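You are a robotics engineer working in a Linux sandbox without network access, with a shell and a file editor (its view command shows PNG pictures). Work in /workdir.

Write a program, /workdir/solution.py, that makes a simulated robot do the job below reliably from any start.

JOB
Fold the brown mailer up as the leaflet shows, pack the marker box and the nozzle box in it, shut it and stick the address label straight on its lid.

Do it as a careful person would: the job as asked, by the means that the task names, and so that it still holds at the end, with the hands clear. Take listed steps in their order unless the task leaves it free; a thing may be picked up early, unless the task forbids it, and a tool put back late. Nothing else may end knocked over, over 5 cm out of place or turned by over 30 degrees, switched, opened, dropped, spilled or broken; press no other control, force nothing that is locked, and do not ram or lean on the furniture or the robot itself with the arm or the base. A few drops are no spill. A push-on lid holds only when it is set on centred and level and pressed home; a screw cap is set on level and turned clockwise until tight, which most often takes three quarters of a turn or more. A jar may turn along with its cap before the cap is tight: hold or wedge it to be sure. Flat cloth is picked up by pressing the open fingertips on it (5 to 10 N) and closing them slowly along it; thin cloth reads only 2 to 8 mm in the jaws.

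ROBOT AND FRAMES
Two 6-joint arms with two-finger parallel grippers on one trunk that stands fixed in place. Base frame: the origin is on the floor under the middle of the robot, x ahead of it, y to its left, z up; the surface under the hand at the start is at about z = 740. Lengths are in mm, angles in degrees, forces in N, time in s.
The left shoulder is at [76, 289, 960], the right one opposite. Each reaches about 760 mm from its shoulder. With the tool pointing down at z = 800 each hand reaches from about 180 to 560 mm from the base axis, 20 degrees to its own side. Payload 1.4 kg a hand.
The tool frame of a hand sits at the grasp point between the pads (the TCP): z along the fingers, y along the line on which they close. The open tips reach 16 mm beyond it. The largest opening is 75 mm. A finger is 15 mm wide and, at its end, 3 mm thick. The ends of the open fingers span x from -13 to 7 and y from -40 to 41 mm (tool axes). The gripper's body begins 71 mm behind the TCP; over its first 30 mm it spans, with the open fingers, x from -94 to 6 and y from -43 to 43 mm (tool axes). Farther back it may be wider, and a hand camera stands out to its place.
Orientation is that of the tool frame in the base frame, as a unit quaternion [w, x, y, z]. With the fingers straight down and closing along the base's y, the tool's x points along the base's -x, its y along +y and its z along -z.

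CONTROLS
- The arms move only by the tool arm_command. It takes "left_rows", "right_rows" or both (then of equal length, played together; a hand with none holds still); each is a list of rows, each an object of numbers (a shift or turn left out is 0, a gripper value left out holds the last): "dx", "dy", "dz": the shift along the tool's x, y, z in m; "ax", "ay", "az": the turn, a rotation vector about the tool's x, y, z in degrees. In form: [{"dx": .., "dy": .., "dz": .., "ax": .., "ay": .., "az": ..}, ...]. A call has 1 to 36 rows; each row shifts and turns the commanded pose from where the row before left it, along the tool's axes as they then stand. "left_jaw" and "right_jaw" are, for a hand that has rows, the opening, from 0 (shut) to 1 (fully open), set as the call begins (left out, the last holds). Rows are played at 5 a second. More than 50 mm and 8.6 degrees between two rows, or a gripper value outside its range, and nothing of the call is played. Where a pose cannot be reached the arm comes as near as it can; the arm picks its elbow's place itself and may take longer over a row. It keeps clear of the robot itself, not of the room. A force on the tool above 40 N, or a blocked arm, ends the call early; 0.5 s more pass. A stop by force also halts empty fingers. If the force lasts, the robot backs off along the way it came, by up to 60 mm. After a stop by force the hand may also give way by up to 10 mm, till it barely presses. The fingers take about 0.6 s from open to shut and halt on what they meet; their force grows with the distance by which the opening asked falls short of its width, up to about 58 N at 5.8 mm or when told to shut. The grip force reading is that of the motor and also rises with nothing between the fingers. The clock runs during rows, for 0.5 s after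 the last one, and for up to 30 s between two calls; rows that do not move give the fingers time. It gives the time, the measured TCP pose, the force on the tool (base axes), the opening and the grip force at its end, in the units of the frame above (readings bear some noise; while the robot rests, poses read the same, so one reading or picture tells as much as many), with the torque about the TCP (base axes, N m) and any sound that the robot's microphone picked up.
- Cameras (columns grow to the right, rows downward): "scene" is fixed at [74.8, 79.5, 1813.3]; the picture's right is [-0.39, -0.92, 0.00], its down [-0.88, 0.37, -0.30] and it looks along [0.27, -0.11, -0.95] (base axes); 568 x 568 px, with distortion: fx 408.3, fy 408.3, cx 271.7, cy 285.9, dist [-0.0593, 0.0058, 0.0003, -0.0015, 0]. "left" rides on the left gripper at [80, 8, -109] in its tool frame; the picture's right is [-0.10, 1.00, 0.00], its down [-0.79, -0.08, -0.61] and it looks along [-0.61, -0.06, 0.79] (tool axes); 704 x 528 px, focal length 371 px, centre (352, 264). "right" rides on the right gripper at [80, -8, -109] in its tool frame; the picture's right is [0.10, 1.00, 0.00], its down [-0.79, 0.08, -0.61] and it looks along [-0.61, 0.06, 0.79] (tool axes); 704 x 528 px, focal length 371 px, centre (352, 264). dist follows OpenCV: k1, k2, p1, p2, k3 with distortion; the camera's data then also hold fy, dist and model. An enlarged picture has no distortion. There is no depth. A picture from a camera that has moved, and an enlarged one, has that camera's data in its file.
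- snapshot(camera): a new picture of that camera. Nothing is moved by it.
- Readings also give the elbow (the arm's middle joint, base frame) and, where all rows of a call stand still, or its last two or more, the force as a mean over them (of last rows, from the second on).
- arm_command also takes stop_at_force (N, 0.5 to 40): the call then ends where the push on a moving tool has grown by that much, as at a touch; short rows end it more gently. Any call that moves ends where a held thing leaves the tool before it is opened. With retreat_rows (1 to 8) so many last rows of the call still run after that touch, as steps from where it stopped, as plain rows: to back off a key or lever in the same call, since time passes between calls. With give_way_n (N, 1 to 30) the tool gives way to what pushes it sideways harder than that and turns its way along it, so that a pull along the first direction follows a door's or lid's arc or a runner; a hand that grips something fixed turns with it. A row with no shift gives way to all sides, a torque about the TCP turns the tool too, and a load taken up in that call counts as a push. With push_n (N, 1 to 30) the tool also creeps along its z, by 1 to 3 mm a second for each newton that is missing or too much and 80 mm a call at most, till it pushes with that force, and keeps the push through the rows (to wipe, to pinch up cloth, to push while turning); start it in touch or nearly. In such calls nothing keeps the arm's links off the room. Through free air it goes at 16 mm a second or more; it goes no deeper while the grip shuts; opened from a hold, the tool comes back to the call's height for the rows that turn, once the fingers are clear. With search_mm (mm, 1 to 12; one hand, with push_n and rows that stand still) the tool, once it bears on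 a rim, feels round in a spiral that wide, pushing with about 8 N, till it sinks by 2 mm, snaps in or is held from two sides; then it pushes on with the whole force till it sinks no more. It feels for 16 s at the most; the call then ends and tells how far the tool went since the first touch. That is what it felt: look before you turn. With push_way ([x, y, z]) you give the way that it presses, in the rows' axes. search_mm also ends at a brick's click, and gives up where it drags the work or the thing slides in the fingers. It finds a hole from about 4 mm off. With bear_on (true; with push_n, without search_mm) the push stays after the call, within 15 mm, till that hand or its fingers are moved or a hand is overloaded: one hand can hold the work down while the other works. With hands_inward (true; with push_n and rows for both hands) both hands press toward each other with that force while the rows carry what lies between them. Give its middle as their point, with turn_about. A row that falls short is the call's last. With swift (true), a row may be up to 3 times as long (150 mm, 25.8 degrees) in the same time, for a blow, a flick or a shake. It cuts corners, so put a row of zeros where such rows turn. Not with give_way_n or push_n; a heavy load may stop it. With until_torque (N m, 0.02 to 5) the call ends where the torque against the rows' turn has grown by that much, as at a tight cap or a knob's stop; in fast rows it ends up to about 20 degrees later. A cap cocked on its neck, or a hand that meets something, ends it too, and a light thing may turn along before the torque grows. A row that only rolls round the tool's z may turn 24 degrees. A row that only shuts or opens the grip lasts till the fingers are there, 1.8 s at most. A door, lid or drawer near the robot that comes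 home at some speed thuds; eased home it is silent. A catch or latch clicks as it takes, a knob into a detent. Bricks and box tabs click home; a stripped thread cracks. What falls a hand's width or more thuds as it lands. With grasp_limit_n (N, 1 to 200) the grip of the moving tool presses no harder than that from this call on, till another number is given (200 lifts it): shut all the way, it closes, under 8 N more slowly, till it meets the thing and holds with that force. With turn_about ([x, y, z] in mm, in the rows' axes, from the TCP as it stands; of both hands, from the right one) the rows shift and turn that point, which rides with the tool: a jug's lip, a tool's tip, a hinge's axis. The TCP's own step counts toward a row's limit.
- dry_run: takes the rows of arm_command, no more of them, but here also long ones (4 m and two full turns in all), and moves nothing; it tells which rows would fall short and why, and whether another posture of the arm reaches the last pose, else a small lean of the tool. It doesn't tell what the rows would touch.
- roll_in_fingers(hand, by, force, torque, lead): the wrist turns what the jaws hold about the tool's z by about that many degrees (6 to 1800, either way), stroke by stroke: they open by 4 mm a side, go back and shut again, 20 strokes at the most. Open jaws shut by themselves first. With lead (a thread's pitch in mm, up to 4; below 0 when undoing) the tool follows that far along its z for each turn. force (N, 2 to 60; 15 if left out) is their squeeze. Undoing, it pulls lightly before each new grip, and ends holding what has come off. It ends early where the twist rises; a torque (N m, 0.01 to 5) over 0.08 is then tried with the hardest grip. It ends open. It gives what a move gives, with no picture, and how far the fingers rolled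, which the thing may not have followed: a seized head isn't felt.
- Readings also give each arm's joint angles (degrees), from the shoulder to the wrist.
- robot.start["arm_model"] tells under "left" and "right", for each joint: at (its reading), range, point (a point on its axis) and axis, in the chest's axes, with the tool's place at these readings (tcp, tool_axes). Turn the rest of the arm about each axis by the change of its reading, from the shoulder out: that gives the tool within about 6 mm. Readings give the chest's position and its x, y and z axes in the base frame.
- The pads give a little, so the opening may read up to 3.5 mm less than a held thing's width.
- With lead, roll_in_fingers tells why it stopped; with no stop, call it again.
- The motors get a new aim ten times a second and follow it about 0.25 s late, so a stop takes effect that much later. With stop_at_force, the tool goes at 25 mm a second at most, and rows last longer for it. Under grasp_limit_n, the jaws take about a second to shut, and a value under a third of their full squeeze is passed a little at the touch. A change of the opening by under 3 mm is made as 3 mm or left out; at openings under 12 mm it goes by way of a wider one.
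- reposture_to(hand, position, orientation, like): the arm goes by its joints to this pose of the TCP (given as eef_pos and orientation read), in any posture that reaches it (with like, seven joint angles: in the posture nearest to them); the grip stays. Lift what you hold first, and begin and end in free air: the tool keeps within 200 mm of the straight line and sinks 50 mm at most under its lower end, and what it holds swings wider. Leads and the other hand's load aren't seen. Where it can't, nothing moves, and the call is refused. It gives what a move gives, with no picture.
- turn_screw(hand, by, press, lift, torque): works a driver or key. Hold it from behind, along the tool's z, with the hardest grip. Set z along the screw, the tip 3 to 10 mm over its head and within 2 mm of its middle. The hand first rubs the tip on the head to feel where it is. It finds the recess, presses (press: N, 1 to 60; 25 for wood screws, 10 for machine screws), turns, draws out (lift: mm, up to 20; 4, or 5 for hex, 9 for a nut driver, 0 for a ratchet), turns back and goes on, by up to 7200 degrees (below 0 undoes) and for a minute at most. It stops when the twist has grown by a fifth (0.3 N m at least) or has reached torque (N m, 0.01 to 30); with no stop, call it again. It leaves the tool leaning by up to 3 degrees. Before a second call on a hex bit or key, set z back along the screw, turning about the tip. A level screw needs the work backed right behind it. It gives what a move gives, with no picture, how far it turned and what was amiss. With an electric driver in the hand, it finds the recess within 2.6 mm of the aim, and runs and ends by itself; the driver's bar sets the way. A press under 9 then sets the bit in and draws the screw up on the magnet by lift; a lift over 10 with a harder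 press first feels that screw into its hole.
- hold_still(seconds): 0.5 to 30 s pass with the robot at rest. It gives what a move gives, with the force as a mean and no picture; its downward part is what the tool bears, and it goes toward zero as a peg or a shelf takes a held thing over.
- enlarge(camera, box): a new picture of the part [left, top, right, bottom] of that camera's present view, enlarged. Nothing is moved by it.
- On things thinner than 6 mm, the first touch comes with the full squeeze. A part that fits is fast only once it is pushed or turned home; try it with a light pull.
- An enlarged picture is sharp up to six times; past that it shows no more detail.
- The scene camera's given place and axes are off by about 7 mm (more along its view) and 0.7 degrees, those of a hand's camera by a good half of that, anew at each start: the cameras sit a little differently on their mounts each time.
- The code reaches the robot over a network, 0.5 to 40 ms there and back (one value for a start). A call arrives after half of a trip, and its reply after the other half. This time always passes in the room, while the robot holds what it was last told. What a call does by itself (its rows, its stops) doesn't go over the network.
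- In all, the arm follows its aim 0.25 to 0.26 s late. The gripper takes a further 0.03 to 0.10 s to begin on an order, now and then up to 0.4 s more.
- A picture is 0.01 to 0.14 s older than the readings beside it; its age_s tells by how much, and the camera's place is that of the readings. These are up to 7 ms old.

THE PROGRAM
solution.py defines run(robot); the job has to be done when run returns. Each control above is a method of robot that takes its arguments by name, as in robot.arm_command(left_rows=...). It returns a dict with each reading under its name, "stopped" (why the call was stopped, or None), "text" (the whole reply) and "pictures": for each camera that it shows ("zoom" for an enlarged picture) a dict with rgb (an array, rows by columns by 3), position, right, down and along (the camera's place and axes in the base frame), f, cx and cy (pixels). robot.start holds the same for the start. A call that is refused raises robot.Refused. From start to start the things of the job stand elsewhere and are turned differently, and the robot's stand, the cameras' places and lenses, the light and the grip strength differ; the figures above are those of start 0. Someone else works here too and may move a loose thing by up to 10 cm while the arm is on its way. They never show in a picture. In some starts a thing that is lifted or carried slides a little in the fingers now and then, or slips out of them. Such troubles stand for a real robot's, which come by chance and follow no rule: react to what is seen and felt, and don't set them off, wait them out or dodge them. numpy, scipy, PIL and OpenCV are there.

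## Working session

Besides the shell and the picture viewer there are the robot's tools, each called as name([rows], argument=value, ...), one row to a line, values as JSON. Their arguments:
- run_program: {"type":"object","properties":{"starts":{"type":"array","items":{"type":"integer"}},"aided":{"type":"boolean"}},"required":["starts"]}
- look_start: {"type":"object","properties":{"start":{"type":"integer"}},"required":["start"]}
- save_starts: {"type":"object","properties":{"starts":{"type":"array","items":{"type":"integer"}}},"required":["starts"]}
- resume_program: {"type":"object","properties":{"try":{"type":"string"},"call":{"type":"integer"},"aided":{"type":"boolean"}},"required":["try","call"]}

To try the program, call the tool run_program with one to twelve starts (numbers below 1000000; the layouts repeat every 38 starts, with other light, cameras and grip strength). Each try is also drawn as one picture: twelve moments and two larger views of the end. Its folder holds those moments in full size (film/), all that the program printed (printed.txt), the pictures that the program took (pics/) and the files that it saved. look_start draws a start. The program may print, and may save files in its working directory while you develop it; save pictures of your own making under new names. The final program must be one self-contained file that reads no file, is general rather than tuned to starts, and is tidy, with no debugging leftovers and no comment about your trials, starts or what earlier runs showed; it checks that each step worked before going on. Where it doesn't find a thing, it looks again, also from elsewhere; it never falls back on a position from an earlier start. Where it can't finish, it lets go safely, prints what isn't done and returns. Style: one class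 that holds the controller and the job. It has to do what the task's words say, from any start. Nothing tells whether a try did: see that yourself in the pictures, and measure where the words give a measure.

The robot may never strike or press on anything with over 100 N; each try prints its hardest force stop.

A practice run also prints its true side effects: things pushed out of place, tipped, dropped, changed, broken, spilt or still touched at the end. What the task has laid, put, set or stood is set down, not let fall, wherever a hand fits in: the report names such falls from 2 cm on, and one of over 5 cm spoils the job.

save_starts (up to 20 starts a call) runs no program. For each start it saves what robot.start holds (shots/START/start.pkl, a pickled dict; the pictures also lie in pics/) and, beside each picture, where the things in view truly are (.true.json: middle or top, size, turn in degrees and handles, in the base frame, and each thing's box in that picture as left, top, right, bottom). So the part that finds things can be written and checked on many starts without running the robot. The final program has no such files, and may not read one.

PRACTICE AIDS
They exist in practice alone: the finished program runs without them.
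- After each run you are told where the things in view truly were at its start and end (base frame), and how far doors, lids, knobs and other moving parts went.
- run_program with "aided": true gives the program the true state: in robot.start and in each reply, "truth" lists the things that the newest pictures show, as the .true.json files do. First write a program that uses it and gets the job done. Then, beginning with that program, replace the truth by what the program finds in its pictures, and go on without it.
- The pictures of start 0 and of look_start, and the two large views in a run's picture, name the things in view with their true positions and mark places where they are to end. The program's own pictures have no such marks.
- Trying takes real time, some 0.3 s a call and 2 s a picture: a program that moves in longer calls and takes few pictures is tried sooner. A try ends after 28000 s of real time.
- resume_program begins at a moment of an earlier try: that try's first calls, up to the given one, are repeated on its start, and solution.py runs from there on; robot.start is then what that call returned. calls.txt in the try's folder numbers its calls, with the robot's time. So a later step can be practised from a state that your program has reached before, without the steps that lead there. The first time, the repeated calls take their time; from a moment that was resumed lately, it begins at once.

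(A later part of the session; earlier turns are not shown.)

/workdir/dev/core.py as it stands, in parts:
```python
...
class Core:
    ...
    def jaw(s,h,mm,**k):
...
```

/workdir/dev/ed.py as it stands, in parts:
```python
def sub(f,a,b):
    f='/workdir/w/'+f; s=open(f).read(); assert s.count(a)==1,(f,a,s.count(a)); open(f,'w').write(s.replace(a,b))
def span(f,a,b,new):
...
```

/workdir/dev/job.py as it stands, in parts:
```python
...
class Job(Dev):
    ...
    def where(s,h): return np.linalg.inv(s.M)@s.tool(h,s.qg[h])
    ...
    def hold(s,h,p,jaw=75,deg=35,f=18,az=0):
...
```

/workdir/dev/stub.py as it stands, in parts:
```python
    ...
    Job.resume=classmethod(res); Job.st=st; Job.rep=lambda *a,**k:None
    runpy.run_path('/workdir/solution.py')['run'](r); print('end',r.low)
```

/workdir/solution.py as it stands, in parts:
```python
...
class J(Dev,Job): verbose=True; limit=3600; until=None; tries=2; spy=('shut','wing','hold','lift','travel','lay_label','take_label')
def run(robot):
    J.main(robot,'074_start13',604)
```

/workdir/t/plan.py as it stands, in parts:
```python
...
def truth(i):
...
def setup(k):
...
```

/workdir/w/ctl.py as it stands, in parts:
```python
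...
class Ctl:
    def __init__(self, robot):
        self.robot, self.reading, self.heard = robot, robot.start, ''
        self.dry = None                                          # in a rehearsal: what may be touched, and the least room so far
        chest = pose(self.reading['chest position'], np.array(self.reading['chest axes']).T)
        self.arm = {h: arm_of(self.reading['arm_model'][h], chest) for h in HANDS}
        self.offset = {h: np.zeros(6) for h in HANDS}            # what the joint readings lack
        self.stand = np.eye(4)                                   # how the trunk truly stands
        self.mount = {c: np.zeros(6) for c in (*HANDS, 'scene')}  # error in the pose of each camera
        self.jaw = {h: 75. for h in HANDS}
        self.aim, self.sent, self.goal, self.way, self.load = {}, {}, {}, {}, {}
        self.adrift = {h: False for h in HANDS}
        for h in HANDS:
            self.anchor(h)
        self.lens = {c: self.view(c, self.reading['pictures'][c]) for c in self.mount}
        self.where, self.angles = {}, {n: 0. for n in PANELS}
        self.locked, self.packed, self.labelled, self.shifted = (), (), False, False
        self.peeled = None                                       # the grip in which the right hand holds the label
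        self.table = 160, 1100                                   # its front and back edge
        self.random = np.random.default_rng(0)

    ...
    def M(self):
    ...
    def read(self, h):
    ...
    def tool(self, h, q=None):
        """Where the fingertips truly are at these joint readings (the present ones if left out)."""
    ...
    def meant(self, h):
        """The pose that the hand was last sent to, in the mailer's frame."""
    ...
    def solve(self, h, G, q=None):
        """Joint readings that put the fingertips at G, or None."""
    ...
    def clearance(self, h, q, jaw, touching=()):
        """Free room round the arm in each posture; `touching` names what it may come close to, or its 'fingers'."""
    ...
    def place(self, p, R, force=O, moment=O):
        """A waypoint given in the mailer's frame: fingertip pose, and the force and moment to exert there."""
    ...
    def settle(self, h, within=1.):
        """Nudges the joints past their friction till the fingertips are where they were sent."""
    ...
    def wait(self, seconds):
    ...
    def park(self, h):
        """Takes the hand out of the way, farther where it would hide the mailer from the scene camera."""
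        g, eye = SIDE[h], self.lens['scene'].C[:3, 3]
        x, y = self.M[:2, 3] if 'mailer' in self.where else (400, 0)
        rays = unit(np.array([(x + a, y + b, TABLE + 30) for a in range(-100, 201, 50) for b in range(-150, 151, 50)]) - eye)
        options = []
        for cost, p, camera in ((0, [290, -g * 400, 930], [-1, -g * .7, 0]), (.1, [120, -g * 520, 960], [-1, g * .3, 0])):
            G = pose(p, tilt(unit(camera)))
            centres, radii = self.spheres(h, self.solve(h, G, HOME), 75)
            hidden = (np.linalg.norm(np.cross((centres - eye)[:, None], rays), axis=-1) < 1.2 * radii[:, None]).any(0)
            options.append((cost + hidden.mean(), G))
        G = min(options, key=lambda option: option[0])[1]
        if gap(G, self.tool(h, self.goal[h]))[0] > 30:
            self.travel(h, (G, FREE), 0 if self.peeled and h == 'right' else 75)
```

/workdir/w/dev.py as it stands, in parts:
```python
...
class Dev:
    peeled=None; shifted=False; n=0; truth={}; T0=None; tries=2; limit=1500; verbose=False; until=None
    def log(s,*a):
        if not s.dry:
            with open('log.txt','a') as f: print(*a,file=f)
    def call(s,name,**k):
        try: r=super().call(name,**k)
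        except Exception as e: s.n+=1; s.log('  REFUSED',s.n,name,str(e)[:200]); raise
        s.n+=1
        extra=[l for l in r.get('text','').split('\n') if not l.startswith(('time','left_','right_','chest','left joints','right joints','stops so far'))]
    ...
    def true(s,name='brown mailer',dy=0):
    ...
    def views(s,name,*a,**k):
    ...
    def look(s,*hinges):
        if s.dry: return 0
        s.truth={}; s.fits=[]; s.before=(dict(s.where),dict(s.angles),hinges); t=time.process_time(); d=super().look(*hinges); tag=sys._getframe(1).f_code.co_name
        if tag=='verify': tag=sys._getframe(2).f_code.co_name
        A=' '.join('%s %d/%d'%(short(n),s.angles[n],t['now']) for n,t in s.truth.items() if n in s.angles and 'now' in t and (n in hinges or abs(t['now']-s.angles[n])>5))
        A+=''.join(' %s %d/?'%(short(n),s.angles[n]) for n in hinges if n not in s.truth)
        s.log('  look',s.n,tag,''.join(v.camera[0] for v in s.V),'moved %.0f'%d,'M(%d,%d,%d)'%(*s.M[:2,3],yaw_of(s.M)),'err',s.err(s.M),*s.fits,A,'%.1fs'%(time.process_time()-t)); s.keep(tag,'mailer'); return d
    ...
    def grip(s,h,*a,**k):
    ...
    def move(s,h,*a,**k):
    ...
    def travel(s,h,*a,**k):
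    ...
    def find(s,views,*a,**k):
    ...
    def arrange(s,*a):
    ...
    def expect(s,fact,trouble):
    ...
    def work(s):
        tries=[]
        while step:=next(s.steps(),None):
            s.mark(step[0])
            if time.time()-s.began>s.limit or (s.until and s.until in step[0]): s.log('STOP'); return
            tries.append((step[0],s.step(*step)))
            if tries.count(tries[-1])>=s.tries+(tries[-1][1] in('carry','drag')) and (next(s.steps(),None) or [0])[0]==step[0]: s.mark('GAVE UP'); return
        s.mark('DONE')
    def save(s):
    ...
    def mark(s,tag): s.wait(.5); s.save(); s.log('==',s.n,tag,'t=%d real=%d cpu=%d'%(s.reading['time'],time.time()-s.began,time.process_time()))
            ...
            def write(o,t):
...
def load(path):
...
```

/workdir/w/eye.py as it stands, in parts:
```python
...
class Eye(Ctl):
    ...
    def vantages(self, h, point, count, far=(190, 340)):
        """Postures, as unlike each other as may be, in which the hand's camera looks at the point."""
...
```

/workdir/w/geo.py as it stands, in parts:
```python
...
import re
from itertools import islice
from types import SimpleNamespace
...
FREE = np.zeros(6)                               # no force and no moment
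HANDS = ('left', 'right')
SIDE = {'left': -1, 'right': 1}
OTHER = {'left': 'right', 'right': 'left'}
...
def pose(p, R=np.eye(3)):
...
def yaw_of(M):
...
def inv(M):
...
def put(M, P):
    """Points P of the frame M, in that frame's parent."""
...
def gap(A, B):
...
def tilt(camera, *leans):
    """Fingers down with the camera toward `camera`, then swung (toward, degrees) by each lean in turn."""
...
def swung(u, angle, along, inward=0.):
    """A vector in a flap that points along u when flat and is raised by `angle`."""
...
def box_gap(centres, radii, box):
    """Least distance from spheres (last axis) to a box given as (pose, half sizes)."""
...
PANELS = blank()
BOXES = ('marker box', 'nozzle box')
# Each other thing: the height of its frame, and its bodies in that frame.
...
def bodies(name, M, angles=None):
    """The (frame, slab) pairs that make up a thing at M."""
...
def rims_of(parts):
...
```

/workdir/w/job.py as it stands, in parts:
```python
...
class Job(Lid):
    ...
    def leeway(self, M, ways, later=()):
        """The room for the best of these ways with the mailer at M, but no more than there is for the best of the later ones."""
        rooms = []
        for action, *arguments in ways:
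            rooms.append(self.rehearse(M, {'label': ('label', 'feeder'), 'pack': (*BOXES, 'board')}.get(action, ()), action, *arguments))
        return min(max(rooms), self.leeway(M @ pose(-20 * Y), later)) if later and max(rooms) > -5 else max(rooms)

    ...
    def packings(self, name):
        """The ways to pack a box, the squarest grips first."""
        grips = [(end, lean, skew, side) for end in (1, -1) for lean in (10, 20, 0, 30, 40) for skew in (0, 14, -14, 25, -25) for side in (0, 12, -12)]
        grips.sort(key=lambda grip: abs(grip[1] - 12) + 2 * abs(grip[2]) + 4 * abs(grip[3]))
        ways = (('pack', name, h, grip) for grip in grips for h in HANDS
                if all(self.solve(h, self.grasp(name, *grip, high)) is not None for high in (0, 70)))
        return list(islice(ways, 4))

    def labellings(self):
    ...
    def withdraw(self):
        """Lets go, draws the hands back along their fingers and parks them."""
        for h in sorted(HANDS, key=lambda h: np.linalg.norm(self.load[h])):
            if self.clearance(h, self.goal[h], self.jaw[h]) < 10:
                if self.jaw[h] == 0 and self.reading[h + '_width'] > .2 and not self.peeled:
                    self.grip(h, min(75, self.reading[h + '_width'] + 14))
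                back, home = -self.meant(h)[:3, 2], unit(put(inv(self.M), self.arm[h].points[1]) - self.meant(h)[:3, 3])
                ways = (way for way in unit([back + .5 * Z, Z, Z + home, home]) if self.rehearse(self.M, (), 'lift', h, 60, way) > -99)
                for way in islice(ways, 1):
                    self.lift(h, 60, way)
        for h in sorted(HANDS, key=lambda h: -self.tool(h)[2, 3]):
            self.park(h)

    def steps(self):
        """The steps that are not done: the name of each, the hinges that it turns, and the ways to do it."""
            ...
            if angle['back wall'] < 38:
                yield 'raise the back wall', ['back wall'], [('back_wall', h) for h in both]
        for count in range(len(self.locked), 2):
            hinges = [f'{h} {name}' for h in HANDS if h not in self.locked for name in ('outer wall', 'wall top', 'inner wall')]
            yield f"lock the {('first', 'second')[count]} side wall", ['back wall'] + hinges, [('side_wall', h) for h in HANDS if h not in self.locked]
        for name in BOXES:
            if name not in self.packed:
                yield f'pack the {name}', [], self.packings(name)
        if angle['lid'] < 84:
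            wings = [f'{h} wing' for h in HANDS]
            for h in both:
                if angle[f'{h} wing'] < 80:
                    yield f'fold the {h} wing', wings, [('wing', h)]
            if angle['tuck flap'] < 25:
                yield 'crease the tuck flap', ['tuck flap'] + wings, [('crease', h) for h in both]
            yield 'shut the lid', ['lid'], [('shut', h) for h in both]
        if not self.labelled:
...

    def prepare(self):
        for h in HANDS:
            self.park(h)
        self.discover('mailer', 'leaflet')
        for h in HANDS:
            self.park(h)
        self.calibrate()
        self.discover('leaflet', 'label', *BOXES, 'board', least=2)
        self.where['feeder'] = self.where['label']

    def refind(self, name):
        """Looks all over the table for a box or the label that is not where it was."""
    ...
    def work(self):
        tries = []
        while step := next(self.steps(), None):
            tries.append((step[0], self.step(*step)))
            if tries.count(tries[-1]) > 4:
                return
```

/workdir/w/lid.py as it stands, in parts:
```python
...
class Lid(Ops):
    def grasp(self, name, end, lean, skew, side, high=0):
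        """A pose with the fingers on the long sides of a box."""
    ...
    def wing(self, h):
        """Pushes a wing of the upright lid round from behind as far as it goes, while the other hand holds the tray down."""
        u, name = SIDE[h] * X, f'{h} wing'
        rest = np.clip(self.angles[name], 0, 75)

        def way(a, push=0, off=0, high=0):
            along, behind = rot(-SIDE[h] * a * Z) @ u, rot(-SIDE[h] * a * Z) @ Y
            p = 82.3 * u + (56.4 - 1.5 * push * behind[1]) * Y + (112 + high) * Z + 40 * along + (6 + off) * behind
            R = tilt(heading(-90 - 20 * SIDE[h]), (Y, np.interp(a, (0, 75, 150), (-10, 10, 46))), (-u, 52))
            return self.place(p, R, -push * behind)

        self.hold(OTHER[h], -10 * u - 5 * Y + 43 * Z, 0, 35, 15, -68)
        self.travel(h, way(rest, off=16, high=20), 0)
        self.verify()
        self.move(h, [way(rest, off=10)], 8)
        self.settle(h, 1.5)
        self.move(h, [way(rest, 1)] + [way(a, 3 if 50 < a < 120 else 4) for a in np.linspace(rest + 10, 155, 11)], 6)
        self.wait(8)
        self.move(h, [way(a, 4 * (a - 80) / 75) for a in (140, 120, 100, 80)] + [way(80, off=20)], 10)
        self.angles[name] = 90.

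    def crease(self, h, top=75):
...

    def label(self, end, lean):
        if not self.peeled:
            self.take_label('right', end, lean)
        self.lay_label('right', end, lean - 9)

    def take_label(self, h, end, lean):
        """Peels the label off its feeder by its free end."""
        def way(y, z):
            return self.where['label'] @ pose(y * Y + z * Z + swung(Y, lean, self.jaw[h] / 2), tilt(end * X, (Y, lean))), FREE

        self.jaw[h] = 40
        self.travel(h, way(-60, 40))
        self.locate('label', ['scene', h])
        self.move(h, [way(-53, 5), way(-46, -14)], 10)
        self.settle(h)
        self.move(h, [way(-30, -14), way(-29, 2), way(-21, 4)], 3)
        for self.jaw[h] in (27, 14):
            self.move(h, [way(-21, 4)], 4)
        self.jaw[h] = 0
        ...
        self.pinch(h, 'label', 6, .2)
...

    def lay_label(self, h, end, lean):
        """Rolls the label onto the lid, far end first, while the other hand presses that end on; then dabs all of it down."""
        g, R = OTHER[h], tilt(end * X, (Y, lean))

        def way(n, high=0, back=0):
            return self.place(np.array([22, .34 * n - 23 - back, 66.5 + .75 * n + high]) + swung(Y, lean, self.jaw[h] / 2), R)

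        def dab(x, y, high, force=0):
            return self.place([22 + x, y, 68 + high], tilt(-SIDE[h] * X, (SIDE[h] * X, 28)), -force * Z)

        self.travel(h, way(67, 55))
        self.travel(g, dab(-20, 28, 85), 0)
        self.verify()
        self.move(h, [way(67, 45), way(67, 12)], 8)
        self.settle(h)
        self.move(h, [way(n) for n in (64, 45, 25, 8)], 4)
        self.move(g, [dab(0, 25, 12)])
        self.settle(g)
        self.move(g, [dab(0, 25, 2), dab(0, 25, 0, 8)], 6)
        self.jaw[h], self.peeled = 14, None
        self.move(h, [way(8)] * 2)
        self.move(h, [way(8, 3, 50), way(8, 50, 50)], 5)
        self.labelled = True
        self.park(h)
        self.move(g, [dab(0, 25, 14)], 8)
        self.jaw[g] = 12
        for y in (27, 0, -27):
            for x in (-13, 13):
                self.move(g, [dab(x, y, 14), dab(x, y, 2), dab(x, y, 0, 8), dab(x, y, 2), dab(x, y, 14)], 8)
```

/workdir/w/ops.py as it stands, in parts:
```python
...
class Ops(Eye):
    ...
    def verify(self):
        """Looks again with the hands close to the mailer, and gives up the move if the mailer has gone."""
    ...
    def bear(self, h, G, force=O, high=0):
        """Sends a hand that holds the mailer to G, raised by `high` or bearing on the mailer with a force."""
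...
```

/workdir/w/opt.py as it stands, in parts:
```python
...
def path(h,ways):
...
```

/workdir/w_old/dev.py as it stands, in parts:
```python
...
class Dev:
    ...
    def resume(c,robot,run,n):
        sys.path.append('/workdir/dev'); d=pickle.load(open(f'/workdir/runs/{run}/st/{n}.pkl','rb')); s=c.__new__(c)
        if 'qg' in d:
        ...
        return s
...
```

```bash
cd /workdir; sed -e 's/ rwt[= ][0-9/]*//; s/ \[[0-9. ]* tab[^]]*\]//g' runs/075_start13/log.txt | cut -c1-170 | head -120
```

```text
== 605 fold the left wing t=956 real=0 cpu=0
  way wing left 0s
     607 travel hold r z74.9 | rwing=88 liw=91 M(2,-1,-0;-1.2,0)
  look 611 hold slr moved 1 M(393,-3,-89) err (-1,1,1.1) 0.95/324 0.2s
     612 hold 31 r at [13.  -6.  52.2] lag [-3.   1.   2.9] w 0.0 lead 0.7 z52.2 | rwing=88 liw=91 M(1,-1,-0;-1.1,0)
     616 hold 33 r at [ 16.4 -16.4  36.3] lag [-6.4 11.4 10.7] w 0.0 lead 8.7 z36.3 | rwing=88 liw=91 M(1,-1,-0;-1.1,0)
     618 travel wing l z130.8 | rwing=88 liw=91 M(1,-1,-0;-1.1,0)
  look 622 wing slr moved 1 M(394,-3,-89) err (-1,2,1.4) 0.68/250 0.2s
     623 wing 72 l at [-123.6   72.2  113.5] lag [ 1.3  0.2 -1.5] w 0.0 lead 0.8 z113.5 | rwing=88 M(1,-2,-0;-1.4,0)
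     628 wing 74 l at [-51.   46.6 118.3] lag [ 2.4 -7.1 -6.3] w 0.0 lead 1.7 z118.3 | lwing=148 lid=-5 bw=87 liw=91 M(1,-2,-0;-1.4,0)
     631 wing 76 l at [-115.5   21.6  109.2] lag [ 0.7 -0.1  2.8] w 0.0 lead 1.6 z109.2 | lwing=87 liw=91 M(1,-2,-0;-1.4,0)
     633 travel park l z189.7 | rwing=88 liw=91 M(1,-2,-0;-1.4,0)
     635 travel park r z192.0 | rwing=79 M(-3,-4,-0;-1.4,0)
  look 639 step slr moved 6 M(392,1,-89) err (-2,1,0.8) 0.87/293 0.93/314 rwing 83/79 lwing 88/87 0.5s
== 640 crease the tuck flap t=1009 real=105 cpu=2
  way crease right 0s
     641 travel crease r z242.6 | rwing=79 M(2,-1,-0;-0.8,0)
  look 645 crease slr moved 3 M(393,1,-90) err (-2,3,-0.2) 0.79/343 0.2s
     646 crease 90 r at [ 70.2  56.5 231.8] lag [-1.5 -0.1  3.2] w 35.9 lead 1.2 
     651 crease 92 r at [ 42.   55.1 193.1] lag [-2.   1.3  0.9] w 35.9 lead 1.2 
  grip 652 r 0 -> 2.3 
     653 crease 94 r at [ 41.4  34.1 173.8] lag [-1.4  4.9  6.9] w 2.3 lead 7.3 
     655 crease 97 r at [ 41.5  42.9 184.7] lag [-1.5  1.9  5. ] w 2.3 lead 0.9 
  grip 656 r 26 -> 26.2 
     657 crease 99 r at [ 74.1  16.1 230.2] lag [ 0.3 -3.1 -3. ] w 26.2 lead 1.1 
     658 travel park r z188.9 | rwing=79 M(1,-4,-0;0.2,0)
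  look 662 step slr moved 8 M(386,2,-90) err (-2,-4,0.3) 0.69/277 0.69/278 rwing 83/79 lwing 88/87 tf 42/? 0.5s
== 663 shut the lid t=1043 real=159 cpu=4
  way carry (425,-75,-80) right front wall [1. 0. 0.] 10 20s
     664 travel take r z99.0 | rwing=79 tf=39 M(2,4,-0;-0.3,0)
  look 668 take slr moved 4 M(390,1,-90) err (-1,0,0.1) 0.85/255 0.2s
     669 take 47 r at [ 46.1 -58.6  42.6] lag [-1.1  2.2  0.8] w 27.6 lead 0.9 
  grip 672 r 0 -> 2.7 
     673 carry 59 r at [ 45.9 -56.6  43.5] lag [-0.9  0.2  0.9] w 2.7 lead 0.8 
     674 carry 61 r at [ 45.6 -58.2  44.7] lag [-0.6  1.8 -0.3] w 2.7 lead 1.0 
  grip 675 r 24 -> 23.8 
     676 lift 274 r at [ 55.1 -57.6  97.6] lag [-0.5  1.2  1. ] w 23.8 lead 0.9 z97.6 | rwing=79 tf=35 M(1,-2,-0;-0.6,0)
     678 travel park r z191.9 | rwing=79 tf=35 M(1,-2,-0;-0.6,0)
  look 681 step sl moved 2 M(424,-73,-80) err (-2,2,0.4) 0.77/204 tf 42/35 0.2s
== 682 shut the lid t=1088 real=225 cpu=25
  way shut right 1s
     683 travel shut r z252.6 | tf=35 rwing=79 M(2,-2,-0;-0.4,0)
  look 687 shut slr moved 0 M(424,-73,-80) err (-2,2,0.3) 0.77/287 tf 42/35 0.2s
     688 shut 118 r at [ 19.6  76.5 224.8] lag [0.4 1.3 0.8] w 66.3 lead 0.4 z224.8 | tf=35 rwing=79 M(2,-2,-0;-0.3,0)
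     692 shut 121 r at [ 20.3  53.  211.9] lag [-0.3  0.4 -1.3] w 66.3 lead 0.6 z211.9 | lid=4 rwing=79 M(2,-2,-0;-0.3,0)
     694 shut 121 r at [ 20.1  32.3 185.1] lag [-0.1  1.5 -3.8] w 66.3 lead 2.4 z185.1 | tf=66 lid=10 rwing=79 liw=91 M(2,-2,-0;-0.3,0)
     696 shut 121 r at [ 20.3  46.5 159.2] lag [-0.3 -0.4 -1. ] w 66.5 lead 2.1 z159.2 | tf=111 lid=4 rwing=79 liw=91 M(2,-2,1;-0.3,0)
     698 shut 123 r at [ 20.4  28.2 139.9] lag [-0.4 10.8  2.7] w 38.8 lead 1.8 z139.9 | tf=126 lid=8 rwing=79 liw=91 M(2,-2,-0;-0.3,0)
     700 shut 125 r at [ 21.3  11.1 129.7] lag [-1.3  7.4  7.1] w 38.6 lead 1.8 z129.7 | tf=129 lid=18 rwing=79 liw=91 M(2,-4,-0;-0.3,0)
     702 shut 125 r at [ 20.7  -0.6 123.1] lag [-0.7 -3.4 -1.3] w 38.4 lead 2.0 z123.1 | tf=131 lid=26 liw=91 M(2,-4,2;-0.3,1)
     704 shut 125 r at [ 20.1  -3.  116.1] lag [ -0.1 -19.9 -21.4] w 38.8 lead 4.5 z116.1 | tf=142 lid=27 liw=91 M(2,-10,1;-1.3,1)
     706 shut 125 r at [ 19.8   3.7 115.3] lag [  0.2 -31.  -33.9] w 39.0 lead 6.9 z115.3 | tf=152 lid=28 riw=85 liw=91 M(2,-10,1;-1.3,0)
     708 shut 127 r at [ 17.8 -14.5  94.9] lag [  2.2 -21.1 -16.8] w 42.9 lead 7.2 z94.9 | tf=136 lid=41 rwing=87 riw=85 liw=91 M(2,-10,-0;-1.3,0)
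     710 shut 127 r at [ 19.5 -35.4  78.2] lag [ 0.5 -5.9 -1.7] w 50.4 lead 4.5 z78.2 | tf=114 lid=63 rwing=88 riw=85 liw=91 M(2,-12,1;-1.3,0)
     712 shut 127 r at [ 19.8 -42.8  77.1] lag [ 0.2 -5.2 -1.3] w 60.6 lead 3.4 z77.1 | tf=104 lid=65 rwing=88 riw=85 liw=91 M(2,-14,-0;-2.3,0)
     714 shut 127 r at [ 20.1 -47.2  76.9] lag [-0.1 -8.  -1.8] w 71.8 lead 4.0 z76.9 | tf=104 lid=66 rwing=88 riw=85 liw=91 M(2,-13,-0;-2.3,0)
     716 shut 128 r at [ 24.2 -67.5  55.7] lag [-4.2  6.6  8.4] w 71.8 lead 6.3 z55.7 | lid=91 tf=88 rwing=88 riw=85 M(6,-25,-0;-4.3,0)
     719 lift 274 r at [ 21.4 -59.6 114.9] lag [-1.4 -1.3 -0.8] w 71.6 lead 0.9 z114.9 | lid=91 tf=88 rwing=88 riw=85 M(6,-25,-0;-4.3,0)
     721 travel park r z189.5 | rwing=88 riw=85 M(6,-25,-0;-4.3,0)
  look 724 step sl moved 32 M(402,-81,-84) err (-2,1,0.4) 0.23/51 0.97/238 lid 88/91 0.3s
== 725 stick the label on t=1130 real=304 cpu=27
  way drag (455,-75,-84) right -50 7s
     726 travel hold r z97.5 | lid=91 rwing=88 riw=85 liw=91 M(2,-1,-0;-0.4,0)
  look 730 hold slr moved 1 M(402,-81,-84) err (-2,2,0.3) 0.97/286 0.2s
     731 hold 31 r at [-0.6 -2.  75.2] lag [ 0.6  2.  -0.2] w 59.7 lead 0.9 z75.2 | lid=91 rwing=88 riw=85 liw=91 M(2,-2,-0;-0.3,0)
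     735 hold 33 r at [ 2.6 -6.4 60.8] lag [-2.6  6.4  6.2] w 59.5 lead 2.1 z60.8 | lid=91 rwing=88 riw=85 liw=91 M(2,-2,-0;-0.3,0)
     737 bear 37 r at [ 3.   2.4 60.7] lag [-3.  -2.4  6.3] w 59.5 lead 3.0 
     738 bear 37 r at [ 4.1 -4.5 60.8] lag [-4.1  4.4  6.2] w 59.5 lead 2.4 
     739 bear 37 r at [ 3.6 -7.6 60.8] lag [-3.6  7.6  6.2] w 59.5 lead 2.5 
     740 bear 37 r at [ 3.  -6.7 60.8] lag [-3.   6.7  6.2] w 59.7 lead 1.5 
     741 lift 274 r at [ -0.3  -1.3 105.1] lag [0.3 1.3 1.9] w 59.7 lead 1.5 z105.1 | lid=79 tf=98 rwing=88 liw=91 riw=85 M(3,-5,0;2.7,0)
     743 travel park r z192.2 | rwing=88 riw=85 tf=98 lid=79 M(3,-5,0;2.7,0)
  look 745 step s moved 10 M(449,-78,-81) err (-2,1,0.1) 0.99/166 rwing 83/88 tf 90/98 lid 88/79 0.1s
== 746 stick the label on t=1153 real=342 cpu=34
  way label -1 55 0s
     747 travel take_label r z131.2 | rwing=88 riw=85 tf=98 lid=79 M(2,-1,0;-0.1,0)
  locate 750 label sr moved 1 0 err (-1,3,-0.5) 0.91/228 0.91/228
     751 take_label 146 r at [ 203.6 -103.2   75.6] lag [1.8 3.2 1.8] w 39.5 lead 0.7 z75.6 | rwing=88 riw=85 tf=98 lid=79 M(2,-1,0;-0.1,0)
     757 take_label 148 r at [195.8 -74.8  96.9] lag [ 0.9 -1.8 -1.5] w 39.5 lead 0.9 z96.9 | rwing=88 riw=85 tf=98 lid=79 M(2,-1,0;-0.1,0)
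     759 take_label 150 r at [195.7 -82.7  88.7] lag [2.3 2.6 1.4] w 26.6 lead 1.0 z88.7 | rwing=88 riw=85 tf=98 lid=79 M(2,-1,0;-0.1,0)
     761 take_label 150 r at [197.4 -85.5  83.4] lag [1.9 1.9 1.3] w 13.7 lead 1.2 z83.4 | rwing=88 riw=85 tf=98 lid=79 M(2,-1,0;-0.1,0)
     763 take_label 152 r at [199.  -89.5  78.8] lag [1.7 2.2 0.2] w 0.4 lead 1.2 z78.8 | rwing=88 riw=85 tf=98 lid=79 M(2,-1,0;-0.1,0)
  grip 765 r 0 -> 0.4 
     766 take_label 154 r at [202.9 -96.  185.2] lag [ 1.   0.2 -0.2] w 0.4 lead 0.8 z185.2 | rwing=88 riw=85 tf=98 lid=79 M(2,-1,0;-0.1,0)
     768 travel lay_label r z170.8 | lid=79 tf=98 rwing=88 riw=85 liw=91 M(2,-1,0;-0.1,0)
     770 travel lay_label l z152.1 | lid=79 tf=98 rwing=88 riw=85 M(2,-1,0;-0.1,0)
  look 774 lay_label slr moved 2 M(450,-79,-81) err (-0,2,0.3) 0.89/157 lid 88/79 tf 90/98 rwing 83/88 0.2s
     775 lay_label 171 r at [ 22.5  -2.7 127.1] lag [-0.5  2.5  1.6] w 0.4 lead 1.4 z127.1 | lid=79 tf=98 rwing=88 riw=85 M(0,-2,0;-0.3,0)
     781 lay_label 173 r at [ 21.9 -17.3  75.6] lag [ 0.1 -3.  -3.1] w 0.4 lead 1.0 z75.6 | lid=82 tf=96 rwing=88 riw=85 M(0,-2,0;-0.3,0)
     783 lay_label 174 l at [22.2 23.7 77.6] lag [-0.2  1.3  2.4] w 0.0 lead 1.1 z77.6 | lid=82 tf=96 rwing=88 riw=85 M(0,-1,0;-1.3,0)
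     789 lay_label 176 l at [20.2 23.6 70. ] lag [ 1.8  1.4 -2. ] w 0.0 lead 4.4 z70.0 | tf=93 rwing=89 riw=85 M(0,-2,0;-1.3,0)
     791 lay_label 178 r at [ 21.6 -16.4  76. ] lag [0.4 0.9 1.6] w 14.4 lead 0.9 z76.0 | lid=91 rwing=89 riw=85 M(0,-2,0;-1.3,0)
     793 lay_label 179 r at [ 21.6 -65.6 129.7] lag [ 0.4  0.2 -2.2] w 14.4 lead 0.5 z129.7 | lid=91 rwing=89 riw=85 M(0,-2,0;-1.3,0)
     795 travel park r z189.1 | lid=91 rwing=89 riw=85 M(0,-2,0;-1.3,0)
     797 lay_label 182 l at [18.8 23.9 79.8] lag [3.2 1.1 2.2] w 0.0 lead 2.4 z79.8 | lid=91 rwing=89 riw=85 M(0,-3,0;-1.3,0)
     799 lay_label 186 l at [ 9.9 28.3 82.1] lag [-0.9 -1.3 -0.1] w 12.0 lead 0.9 z82.1 | lid=91 rwing=89 riw=85 M(0,-3,0;-1.3,0)
     801 lay_label 186 l at [33.5 25.7 81.3] lag [1.1 0.9 0.6] w 12.0 lead 5.1 z81.3 | rwing=89 riw=85 M(0,-3,0;-1.3,0)
     803 lay_label 186 l at [ 7.6  0.3 76.9] lag [ 1.4 -0.3  5.1] w 12.0 lead 1.3 z76.9 | lid=91 rwing=89 M(0,-3,0;-1.3,0)
     805 lay_label 186 l at [34.5 -0.6 76.9] lag [0.5 0.6 5.1] w 12.0 lead 1.2 z76.9 | lid=91 rwing=89 M(0,-3,0;-1.3,0)
     807 lay_label 186 l at [  8.3 -27.   78. ] lag [0.7 0.  4. ] w 12.0 lead 1.1 z78.0 | lid=91 rwing=89 M(0,-3,0;-1.3,0)
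     809 lay_label 186 l at [ 35.  -26.6  79.5] lag [ 0.  -0.4  2.5] w 12.0 lead 1.4 z79.5 | lid=91 rwing=89 M(0,-3,0;-1.3,0)
     811 travel park l z189.7 | rwing=89 lid=91 M(0,-3,0;-1.3,0)
  look 813 step s moved 4 M(448,-78,-82) err (-1,1,0.5) 0.99/173 rwing 83/89 0.1s
== 814 DONE t=1246 real=521 cpu=37
```

View /workdir/runs/075_start13/film.png

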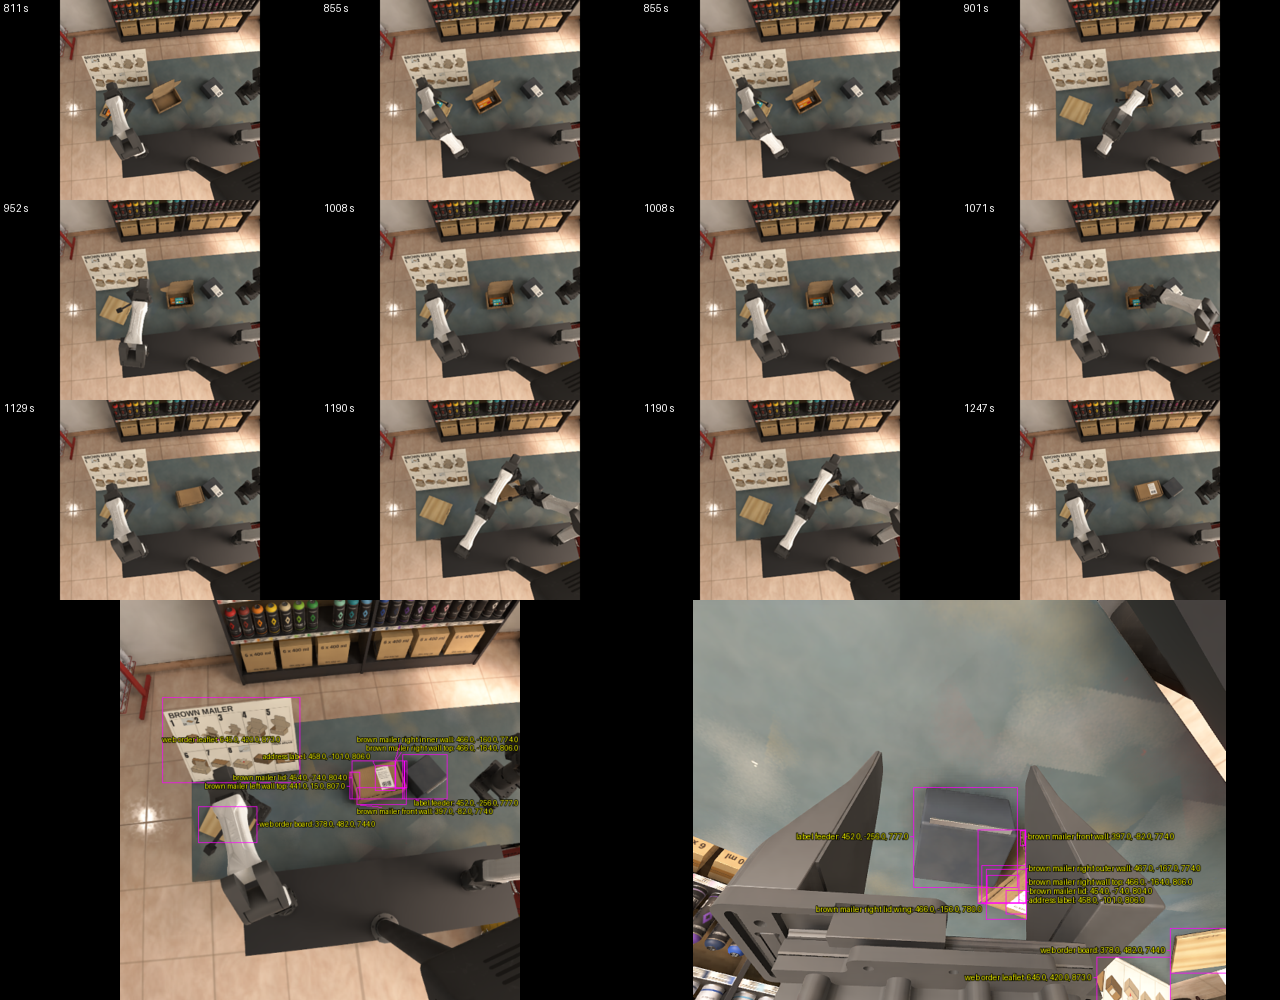

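```bash
cd /workdir; cat t/why.py; cat t/plan.py; ls runs/075_start13 runs/075_start13/film
```

```text
import sys; sys.path.insert(0,'/workdir/t')
from plan import *
def why(s,M,touching,*way):
    rec=[]
    class W(type(s)):
        def follow(g,h,path,**k):
            f=sys._getframe(1); fr=[]
            while f and f.f_code.co_name!='rehearse':
                if f.f_code.co_name not in('move','travel','bear'): fr.append('%s:%d'%(f.f_code.co_name,f.f_lineno))
                f=f.f_back
            g.fr=fr[0]; return super().follow(h,path,**k)
        def apart(g,h,c,r,postures):
            o,z=g.spheres(OTHER[h],postures[OTHER[h]],g.jaw[OTHER[h]]); D=np.linalg.norm(c[...,None,:]-o,axis=-1)-z-r[:,None]
            k='cmd' if postures is g.sent else 'goal'
            if hasattr(g,'fr') and c.ndim==3:
                i=np.unravel_index(D.argmin(),D.shape); rec.append((D.min().round(),k,'arm',g.fr,h[0],int(i[-2]),int(i[-1]))); rec.append((box_gap(c,r,PLATFORM).min().round(),k,'platform',g.fr,h[0]))
            return super().apart(h,c,r,postures)
        def clearance(g,h,q,jaw,touching=()):
            if hasattr(g,'fr') and np.ndim(q)==2:
                c,r=g.spheres(h,q,jaw)
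                for n in g.where:
                    if n not in touching: rec.append((min(box_gap(c,r,(F@b.centre,b.half)).min() for F,b in g.parts(n)).round(),n,g.fr,h[0]))
            return super().clearance(h,q,jaw,touching)
        def move(g,*a,**k):
            try: super().move(*a,**k)
            except RuntimeError as e: rec.append((-99,str(e),sys._getframe(1).f_lineno)); raise
        def travel(g,*a,**k):
            try: super().travel(*a,**k)
            except RuntimeError as e: rec.append((-99,str(e),sys._getframe(1).f_lineno)); raise
    t=copy.copy(s); t.__class__=W; r=t.rehearse(M,touching,*way)
    return round(r),[' '.join(map(str,x)) for x in sorted(rec,key=lambda x:x[0])[:3] if x[0]<12]
if __name__=='__main__':
    s=setup(35)
    for sp in((408,-31,-90),(395,0,-90),(440,0,-90),(400,-150,-90),(380,-150,-120),(450,60,-60)):
        for h in HANDS: print(sp,h,*why(s,flat(*sp),(),'front_wall',h))
    s.locked=HANDS; s.angles={n:90. for n in PANELS}; s.angles['bottom']=0
    for end in(1,-1): print(why(s,flat(380,0,-90),('label','feeder'),'label','right',end,55))
import sys,json; sys.path.insert(0,'/workdir/w')
from stub import *
from job import *
def truth(i):
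    D={}
    for c in ('scene','left','right'):
        for t in json.load(open(f'/workdir/shots/{i}/pics/000_{c}.true.json'))['things']: D[t['name']]=t
    return D
class J(Job):
    def look(s,*a): return 0
    def locate(s,*a): pass
    def in_hand(s,h,n,held): return held
    def settle(s,*a): pass
    def expect(s,f,t):
        if 'place' in t: super().expect(f,t)
    def joints(s,h): return s.goal[h] if hasattr(s,'log') else super().joints(h)
    def play(s,h,p,**k): s.sent[h]=p[-1]; s.reading={**s.reading,h+'_width':max(s.jaw[h],2)}
    def call(s,*a,**k): pass
    def arrange(s,ways,*t):
        w=super().arrange(ways,*t); mv=w[0] in('carry','drag'); k=0 if mv else ways.index(w)
        s.log.append('[%s %s %d,%d,%d]'%(w[0][0]+w[2][0],''.join(x[0] for x in w[3].split())+str(w[5]) if w[0]=='carry' else w[3],*w[1][:2,3],round(yaw_of(w[1]))) if mv else ''.join(x[0] for x in w[0].split('_'))+(str(k) if k else '')+(str(w[3][1:]).replace(' ','') if w[0]=='pack' and any(w[3][2:]) else '')); return w
    def step(s,name,hinges,ways):
        import io,contextlib
        o=io.StringIO()
        with contextlib.redirect_stdout(o): a=super().step(name,hinges,ways)
        if o.getvalue(): raise RuntimeError(o.getvalue().strip())
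        return a
def setup(k):
    r=Stub(k); s=J(r); s.log=[]; T=truth(k); W=pickle.load(open(f'/tmp/ov{k}.pkl','rb'))[1]
    f=lambda n,dy,z: flat(*T[n]['centre'][:2],T[n]['yaw']+dy,z)
    s.where={'mailer':f('brown mailer',0,740)}; m=s.M[:2,3]
    s.where['leaflet']=W.get('leaflet',flat(m[0]+200,m[1]+370,-90))
    for n in BOXES: s.where[n]=f(n,90,758)
    s.where['board']=between(*(s.where[n] for n in BOXES),.5); s.where['board'][2,3]=744
    s.where['label']=s.where['feeder']=f('address label',0,815) if 'address label' in T else flat(380,-400,-90,815)
    s.table=(min(pickle.load(open('/workdir/t/edges.pkl','rb'))[k][0],m[0]-104),1100)
    for h in HANDS: s.park(h)
    return s
if __name__=='__main__':
  for k in map(int,sys.argv[1:]):
    t=time.time(); s=setup(k); o='(%d,%d,%d)'%(*s.M[:2,3],yaw_of(s.M))
    try: s.work()
    except RuntimeError as e: s.log.append(f'FAIL {e}')
    print(k,o,' '.join(s.log),'%.0fs'%(time.time()-t),flush=True)
runs/075_start13:
calls.txt
film
film.png
log.txt
ov
pics
pk
printed.txt
solution.py
st

runs/075_start13/film:
00_811s.png
01_855s.png
02_855s.png
03_901s.png
04_952s.png
05_1008s.png
06_1008s.png
07_1071s.png
08_1129s.png
09_1190s.png
10_1190s.png
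11_1247s.png
```

```bash
cd /workdir; cat > /tmp/e1.py <<'EOF'
import sys; sys.path.insert(0,'/workdir/dev'); from ed import *
sub('ctl.py',"""            self.travel(h, (G, FREE), 0 if self.peeled and h == 'right' else 75)""","""            self.travel(h, (G, FREE))
        if self.jaw[h] < 75 and not (self.peeled and h == 'right'):
            self.grip(h, 75)""")
sub('ctl.py',"self.locked, self.packed, self.labelled, self.shifted = (), (), False, False","self.locked, self.packed = (), ()\n        self.shifted = self.labelled = self.dabbed = False")
sub('lid.py',"        self.angles[name] = 90.\n","        self.angles[name] = 87.\n")
span('lid.py',"    def label(","    def take_label(",'''    def press(self, h, turn):
        """Presses a lid that has risen a little home again."""
        self.hold(h, (0, -35, 63 + 1.6 * (90 - self.angles['lid'])), 60, 12, 4, turn)
        G = self.meant(h)
        G[2, 3] = 66
        self.bear(h, G, -14 * Z)
        self.wait(8)
        self.angles.update({'lid': 90., 'tuck flap': 90.})

    def label(self, end, lean):
        if not self.peeled:
            self.take_label('right', end, lean)
        self.lay_label('right', end, lean - 9)

''')
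span('lid.py',"    def lay_label(",None,'''    def lay_label(self, h, end, lean):
        """Rolls the label onto the lid, far end first, and lets go of it while the other hand presses that end on."""
        g, R = OTHER[h], tilt(end * X, (Y, lean))

        def way(n, high=0, back=0):
            return self.place(SPOT + [0, .34 * n - 23 - back, .75 * n + high] + swung(Y, lean, self.jaw[h] / 2), R)

        self.travel(h, way(67, 55))
        self.travel(g, self.touch(g, -20, 28, 85), 0)
        self.verify()
        self.move(h, [way(67, 45), way(67, 12)], 8)
        self.settle(h)
        self.move(h, [way(n) for n in (64, 45, 25, 8)], 4)
        self.labelled = True
        self.move(g, [self.touch(g, 0, 25, 12)])
        self.settle(g)
        self.move(g, [self.touch(g, 0, 25, 2), self.touch(g, 0, 25, 0, 8)], 6)
        self.jaw[h], self.peeled = 14, None
        self.move(h, [way(8)] * 2)
        self.move(h, [way(8, 3, 50), way(8, 50, 50)], 5)

    def touch(self, h, x, y, high, force=0):
        """A waypoint on or over the label on the lid."""
        return self.place(SPOT + [x, y, 1.5 + high], tilt(SIDE[h] * X, (-SIDE[h] * X, 28)), -force * Z)

    def dab(self, h):
        """Presses all of the label down."""
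        self.travel(h, self.touch(h, -13, 27, 45), 12)
        self.verify()
        for y in (27, 0, -27):
            for x in (-13, 13):
                self.move(h, [self.touch(h, x, y, *how) for how in ((14,), (2,), (0, 8), (0, 8), (2,), (14,))], 8)
        self.dabbed = True
''')
sub('geo.py',"BOXES = (","SPOT = np.array([22, 0, 66.5])                   # where the label goes, in the mailer's frame\nBOXES = (")
sub('job.py',"M @ pose(-20 * Y)","M @ pose(-26 * Y)")
sub('job.py',"""        ways = (('pack', name, h, grip) for grip in grips for h in HANDS
                if all(self.solve(h, self.grasp(name, *grip, high)) is not None for high in (0, 70)))
        return list(islice(ways, 4))""","""        return islice((('pack', name, h, grip) for grip in grips for h in HANDS
                       if all(self.solve(h, self.grasp(name, *grip, high)) is not None for high in (0, 70))), 4)""")
sub('job.py',"            if self.clearance(h, self.goal[h], self.jaw[h]) < 10:","            if self.load[h].any() or self.clearance(h, self.goal[h], self.jaw[h]) < 10:")
span('job.py',"        if angle['lid'] < 84:","    def prepare(",'''        if angle['lid'] < 60:
            wings = [f'{h} wing' for h in HANDS]
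            for h in both:
                if angle[f'{h} wing'] < 82:
                    yield f'fold the {h} wing', wings, [('wing', h)]
            if angle['tuck flap'] < 25:
                yield 'crease the tuck flap', ['tuck flap'] + wings, [('crease', h) for h in both]
            yield 'shut the lid', ['lid', 'tuck flap'] + wings, [('shut', h) for h in both]
        elif angle['lid'] < 85:
            yield 'press the lid home', ['lid'], [('press', h, turn) for turn in (-50, 0, -90) for h in HANDS[:1 if self.peeled else 2]]
        if not self.labelled:
            yield 'stick the label on', ['lid'], self.labellings()
        if not self.dabbed:
            yield 'press the label down', ['lid'], [('dab', h) for h in HANDS]

''')
span('job.py',"    def step(",None,'''    def inspect(self, hinges):
        """Looks at what a step has done; at the shut mailer from close by."""
        shut = self.angles['lid'] > 60
        for q in self.vantages('left', put(self.M, SPOT), 1, (260, 380)) if shut else ():
            self.travel('left', (self.tool('left', q), FREE), 75)
        if not shut or self.look('lid') < 0 or self.angles['lid'] < 60:
            self.look(*hinges)
        if self.dabbed:
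            spot = put(self.M, SPOT)
            fit = self.find(self.views('mailer'), 'label', spot[:2], (60, 60), spot[2])
            self.straight = bool(fit) and gap(fit.M, self.M @ pose(SPOT))[0] < 15 and abs(fit.M[:3, 0] @ self.M[:3, 1]) < np.sin(np.radians(5))
        self.park('left')

    def attempt(self, name, action, *arguments):
        """Tells whether an action went through."""
        try:
            action(*arguments)
            return True
        except RuntimeError as trouble:
            print(f'Trouble while trying to {name}: {trouble}.')
            return False

    def let_go(self):
        self.expect(any(self.attempt('withdraw', self.withdraw) for _ in range(3)), 'the hands cannot be withdrawn')

    def step(self, name, hinges, ways):
        """Tries a step, or the shift of the mailer that has to go before it. Tells which action was tried."""
        ways = list(ways)
        self.expect(ways, f'there is no way to {name}')
        action, *arguments = self.arrange(ways, self.labellings() if ways[0][0] == 'shut' else ())
        done = self.attempt(name, getattr(self, action), *arguments)
        self.shifted = action in ('carry', 'drag')
        self.let_go()
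        self.attempt('look at the mailer', self.inspect, [] if self.shifted else hinges)
        if not done and (action == 'pack' or action == 'label' and not (self.peeled or self.labelled)):
            self.refind(arguments[0] if action == 'pack' else 'label')
        return action

    def work(self):
        tries = []
        while step := next(self.steps(), None):
            self.expect(tries.count(tries[-1]) < 5 if tries else True, f'five tries to {tries and tries[-1][0]} have failed')
            tries.append((step[0], self.step(*step)))

    def run(self):
        if not (any(self.attempt('find the things', self.prepare) for _ in range(2)) and self.attempt('finish the job', self.work)):
            self.attempt('let go', self.let_go)
        left = [step[0] for step in self.steps()] or ['get the label straight on the lid'] * (not self.straight)
        print(f"Not done: {', '.join(left)}." if left else 'The mailer is folded, packed, shut and labelled.')
''')
sub('ctl.py',"self.shifted = self.labelled = self.dabbed = False","self.shifted = self.labelled = self.dabbed = self.straight = False")
sub('job.py',"""        if not shut or self.look('lid') < 0 or self.angles['lid'] < 60:
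            self.look(*hinges)
""","""        if shut:
            self.look('lid')
        if self.angles['lid'] < 60:
            self.look(*hinges)
""")
sub('job.py',"shut = self.angles['lid'] > 60","shut = self.angles['lid'] >= 60")
sub('job.py',"""        tries = []
        while step := next(self.steps(), None):
            self.expect(tries.count(tries[-1]) < 5 if tries else True, f'five tries to {tries and tries[-1][0]} have failed')
            tries.append((step[0], self.step(*step)))
""","""        tries = Counter()
        while step := next(self.steps(), None):
            self.expect(max((n for (name, _), n in tries.items() if name == step[0]), default=0) < 5, f'five tries to {step[0]} have failed')
            tries[step[0], self.step(*step)] += 1
""")
sub('geo.py',"from itertools import islice","from collections import Counter\nfrom itertools import islice")
sub('dev.py',"peeled=None; shifted=False;","peeled=None; dabbed=straight=shifted=False;")
sub('dev.py',"        s.mark('DONE')","        s.mark('DONE' if s.straight else 'DONE but crooked'); s.log('  label',s.true('address label') is not None and (inv(s.true())@s.true('address label'))[:3,3], s.true('address label') is not None and round(yaw_of(inv(s.true())@s.true('address label')),1))")
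sub('dev.py',"if tag=='verify': tag=sys._getframe(2).f_code.co_name","if tag=='verify': tag=sys._getframe(2).f_code.co_name\n        if tag=='inspect': tag='step'")
EOF
python /tmp/e1.py
cat > build.py <<'EOF'
import re,sys
W='/workdir/w/'
head='''"""Folds the brown mailer, packs the marker box and the nozzle box, shuts the lid and sticks the address label on.

The mailer is kept as a model of hinged panels, which is fitted to the pictures before and after each step. The flat blank also
serves to calibrate the arms and cameras. Each step is rehearsed on the model first, and the mailer is shifted to where it works.
"""
'''
geo=open(W+'geo.py').read().rstrip()
parts=[]
for f in('ctl','eye','ops','lid','job'):
    s=open(W+f+'.py').read(); s=s[s.index('\n',s.index('\nclass ')+1)+1:].rstrip(); parts.append(s)
out=head+geo+'\n\n\nclass MailerJob:\n    """The controller of both arms and the job that they do."""\n\n'+'\n\n'.join(parts)+'\n\n\ndef run(robot):\n    MailerJob(robot).run()\n'
open(sys.argv[1] if len(sys.argv)>1 else '/workdir/solution.py','w').write(out); print(len(out.split('\n')),'lines; longest',max(map(len,out.split('\n'))))
EOF
python build.py /tmp/sol.py; python -m pyflakes /tmp/sol.py 2>&1 | head; sed -i "s/    def in_hand(s,h,n,held): return held/    def inspect(s,*a): pass/; s/if 'place' in t: super/if 'place' in t or 'way' in t: super/" t/plan.py; OPENBLAS_NUM_THREADS=1 timeout 280 python t/plan.py 13 35 & OPENBLAS_NUM_THREADS=1 timeout 280 python t/plan.py 31 32; wait
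```

```text
1601 lines; longest 179
python3.13: No module named pyflakes
31 (325,-120,-73) FAIL there is no place for the mailer 0s
32 (284,-226,-83) be1 [cr lbe10 335,-120,-115] be FAIL there is no place for the mailer 10s
13 (287,113,-102) be be [cl lbe10 410,45,-105] p1 fw [cl fw10 380,45,-95] fe fe bw sw [cl fw10 395,90,-70] sw p p [cl fw10 395,0,-90] w [cr fw10 395,-15,-85] w c [cr fw10 425,-75,-80] s l1 d 39s
35 (408,-31,-90) be be [cr rbe10 425,-90,-80] p fw fe [cr fw10 395,-45,-95] fe bw sw [cr fw10 395,30,-90] sw p p w w c s l d 23s
```

```bash
cd /workdir; cat > /tmp/a.py <<'EOF'
import sys; sys.path.insert(0,'/workdir/t')
from why import *
np.set_printoptions(precision=0,suppress=True)
for k in (31,32):
    s=setup(k); print(k,s.table,{n:(M[:2,3],round(yaw_of(M))) for n,M in s.where.items()}, 'label' , 'address label' in truth(k))
    pts=rims_of(bodies('mailer',np.eye(4),s.angles))[0,::2]; P=put(s.M,pts)+8*Z
    print('  ',{n:min(box_gap(P,0,(F@b.centre,np.maximum(b.half,(10,10,14)))) for F,b in s.parts(n)).round() for n in s.where})
EOF
OPENBLAS_NUM_THREADS=1 timeout 200 python /tmp/a.py; timeout 60 python dev/mont.py 2 1 shots/31/pics/000_scene.png shots/32/pics/000_scene.png
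```

```text
31 (np.float64(221.0), 1100) {'mailer': (array([ 325., -120.]), -73), 'leaflet': (array([496., 257.]), -95), 'marker box': (array([348., 263.]), -94), 'nozzle box': (array([264., 269.]), -94), 'board': (array([306., 266.]), -94), 'label': (array([ 338., -429.]), -103), 'feeder': (array([ 338., -429.]), -103)} label True
   {'mailer': np.float64(-7.0), 'leaflet': np.float64(-11.0), 'marker box': np.float64(87.0), 'nozzle box': np.float64(120.0), 'board': np.float64(44.0), 'label': np.float64(75.0), 'feeder': np.float64(17.0)}
32 (np.float64(180.0), 1100) {'mailer': (array([ 284., -226.]), -83), 'leaflet': (array([493., 146.]), -88), 'marker box': (array([314., 192.]), 179), 'nozzle box': (array([316., 276.]), 179), 'board': (array([315., 234.]), 179), 'label': (array([ 384., -447.]), -108), 'feeder': (array([ 384., -447.]), -108)} label True
   {'mailer': np.float64(-7.0), 'leaflet': np.float64(16.0), 'marker box': np.float64(162.0), 'nozzle box': np.float64(247.0), 'board': np.float64(143.0), 'label': np.float64(53.0), 'feeder': np.float64(6.0)}
```

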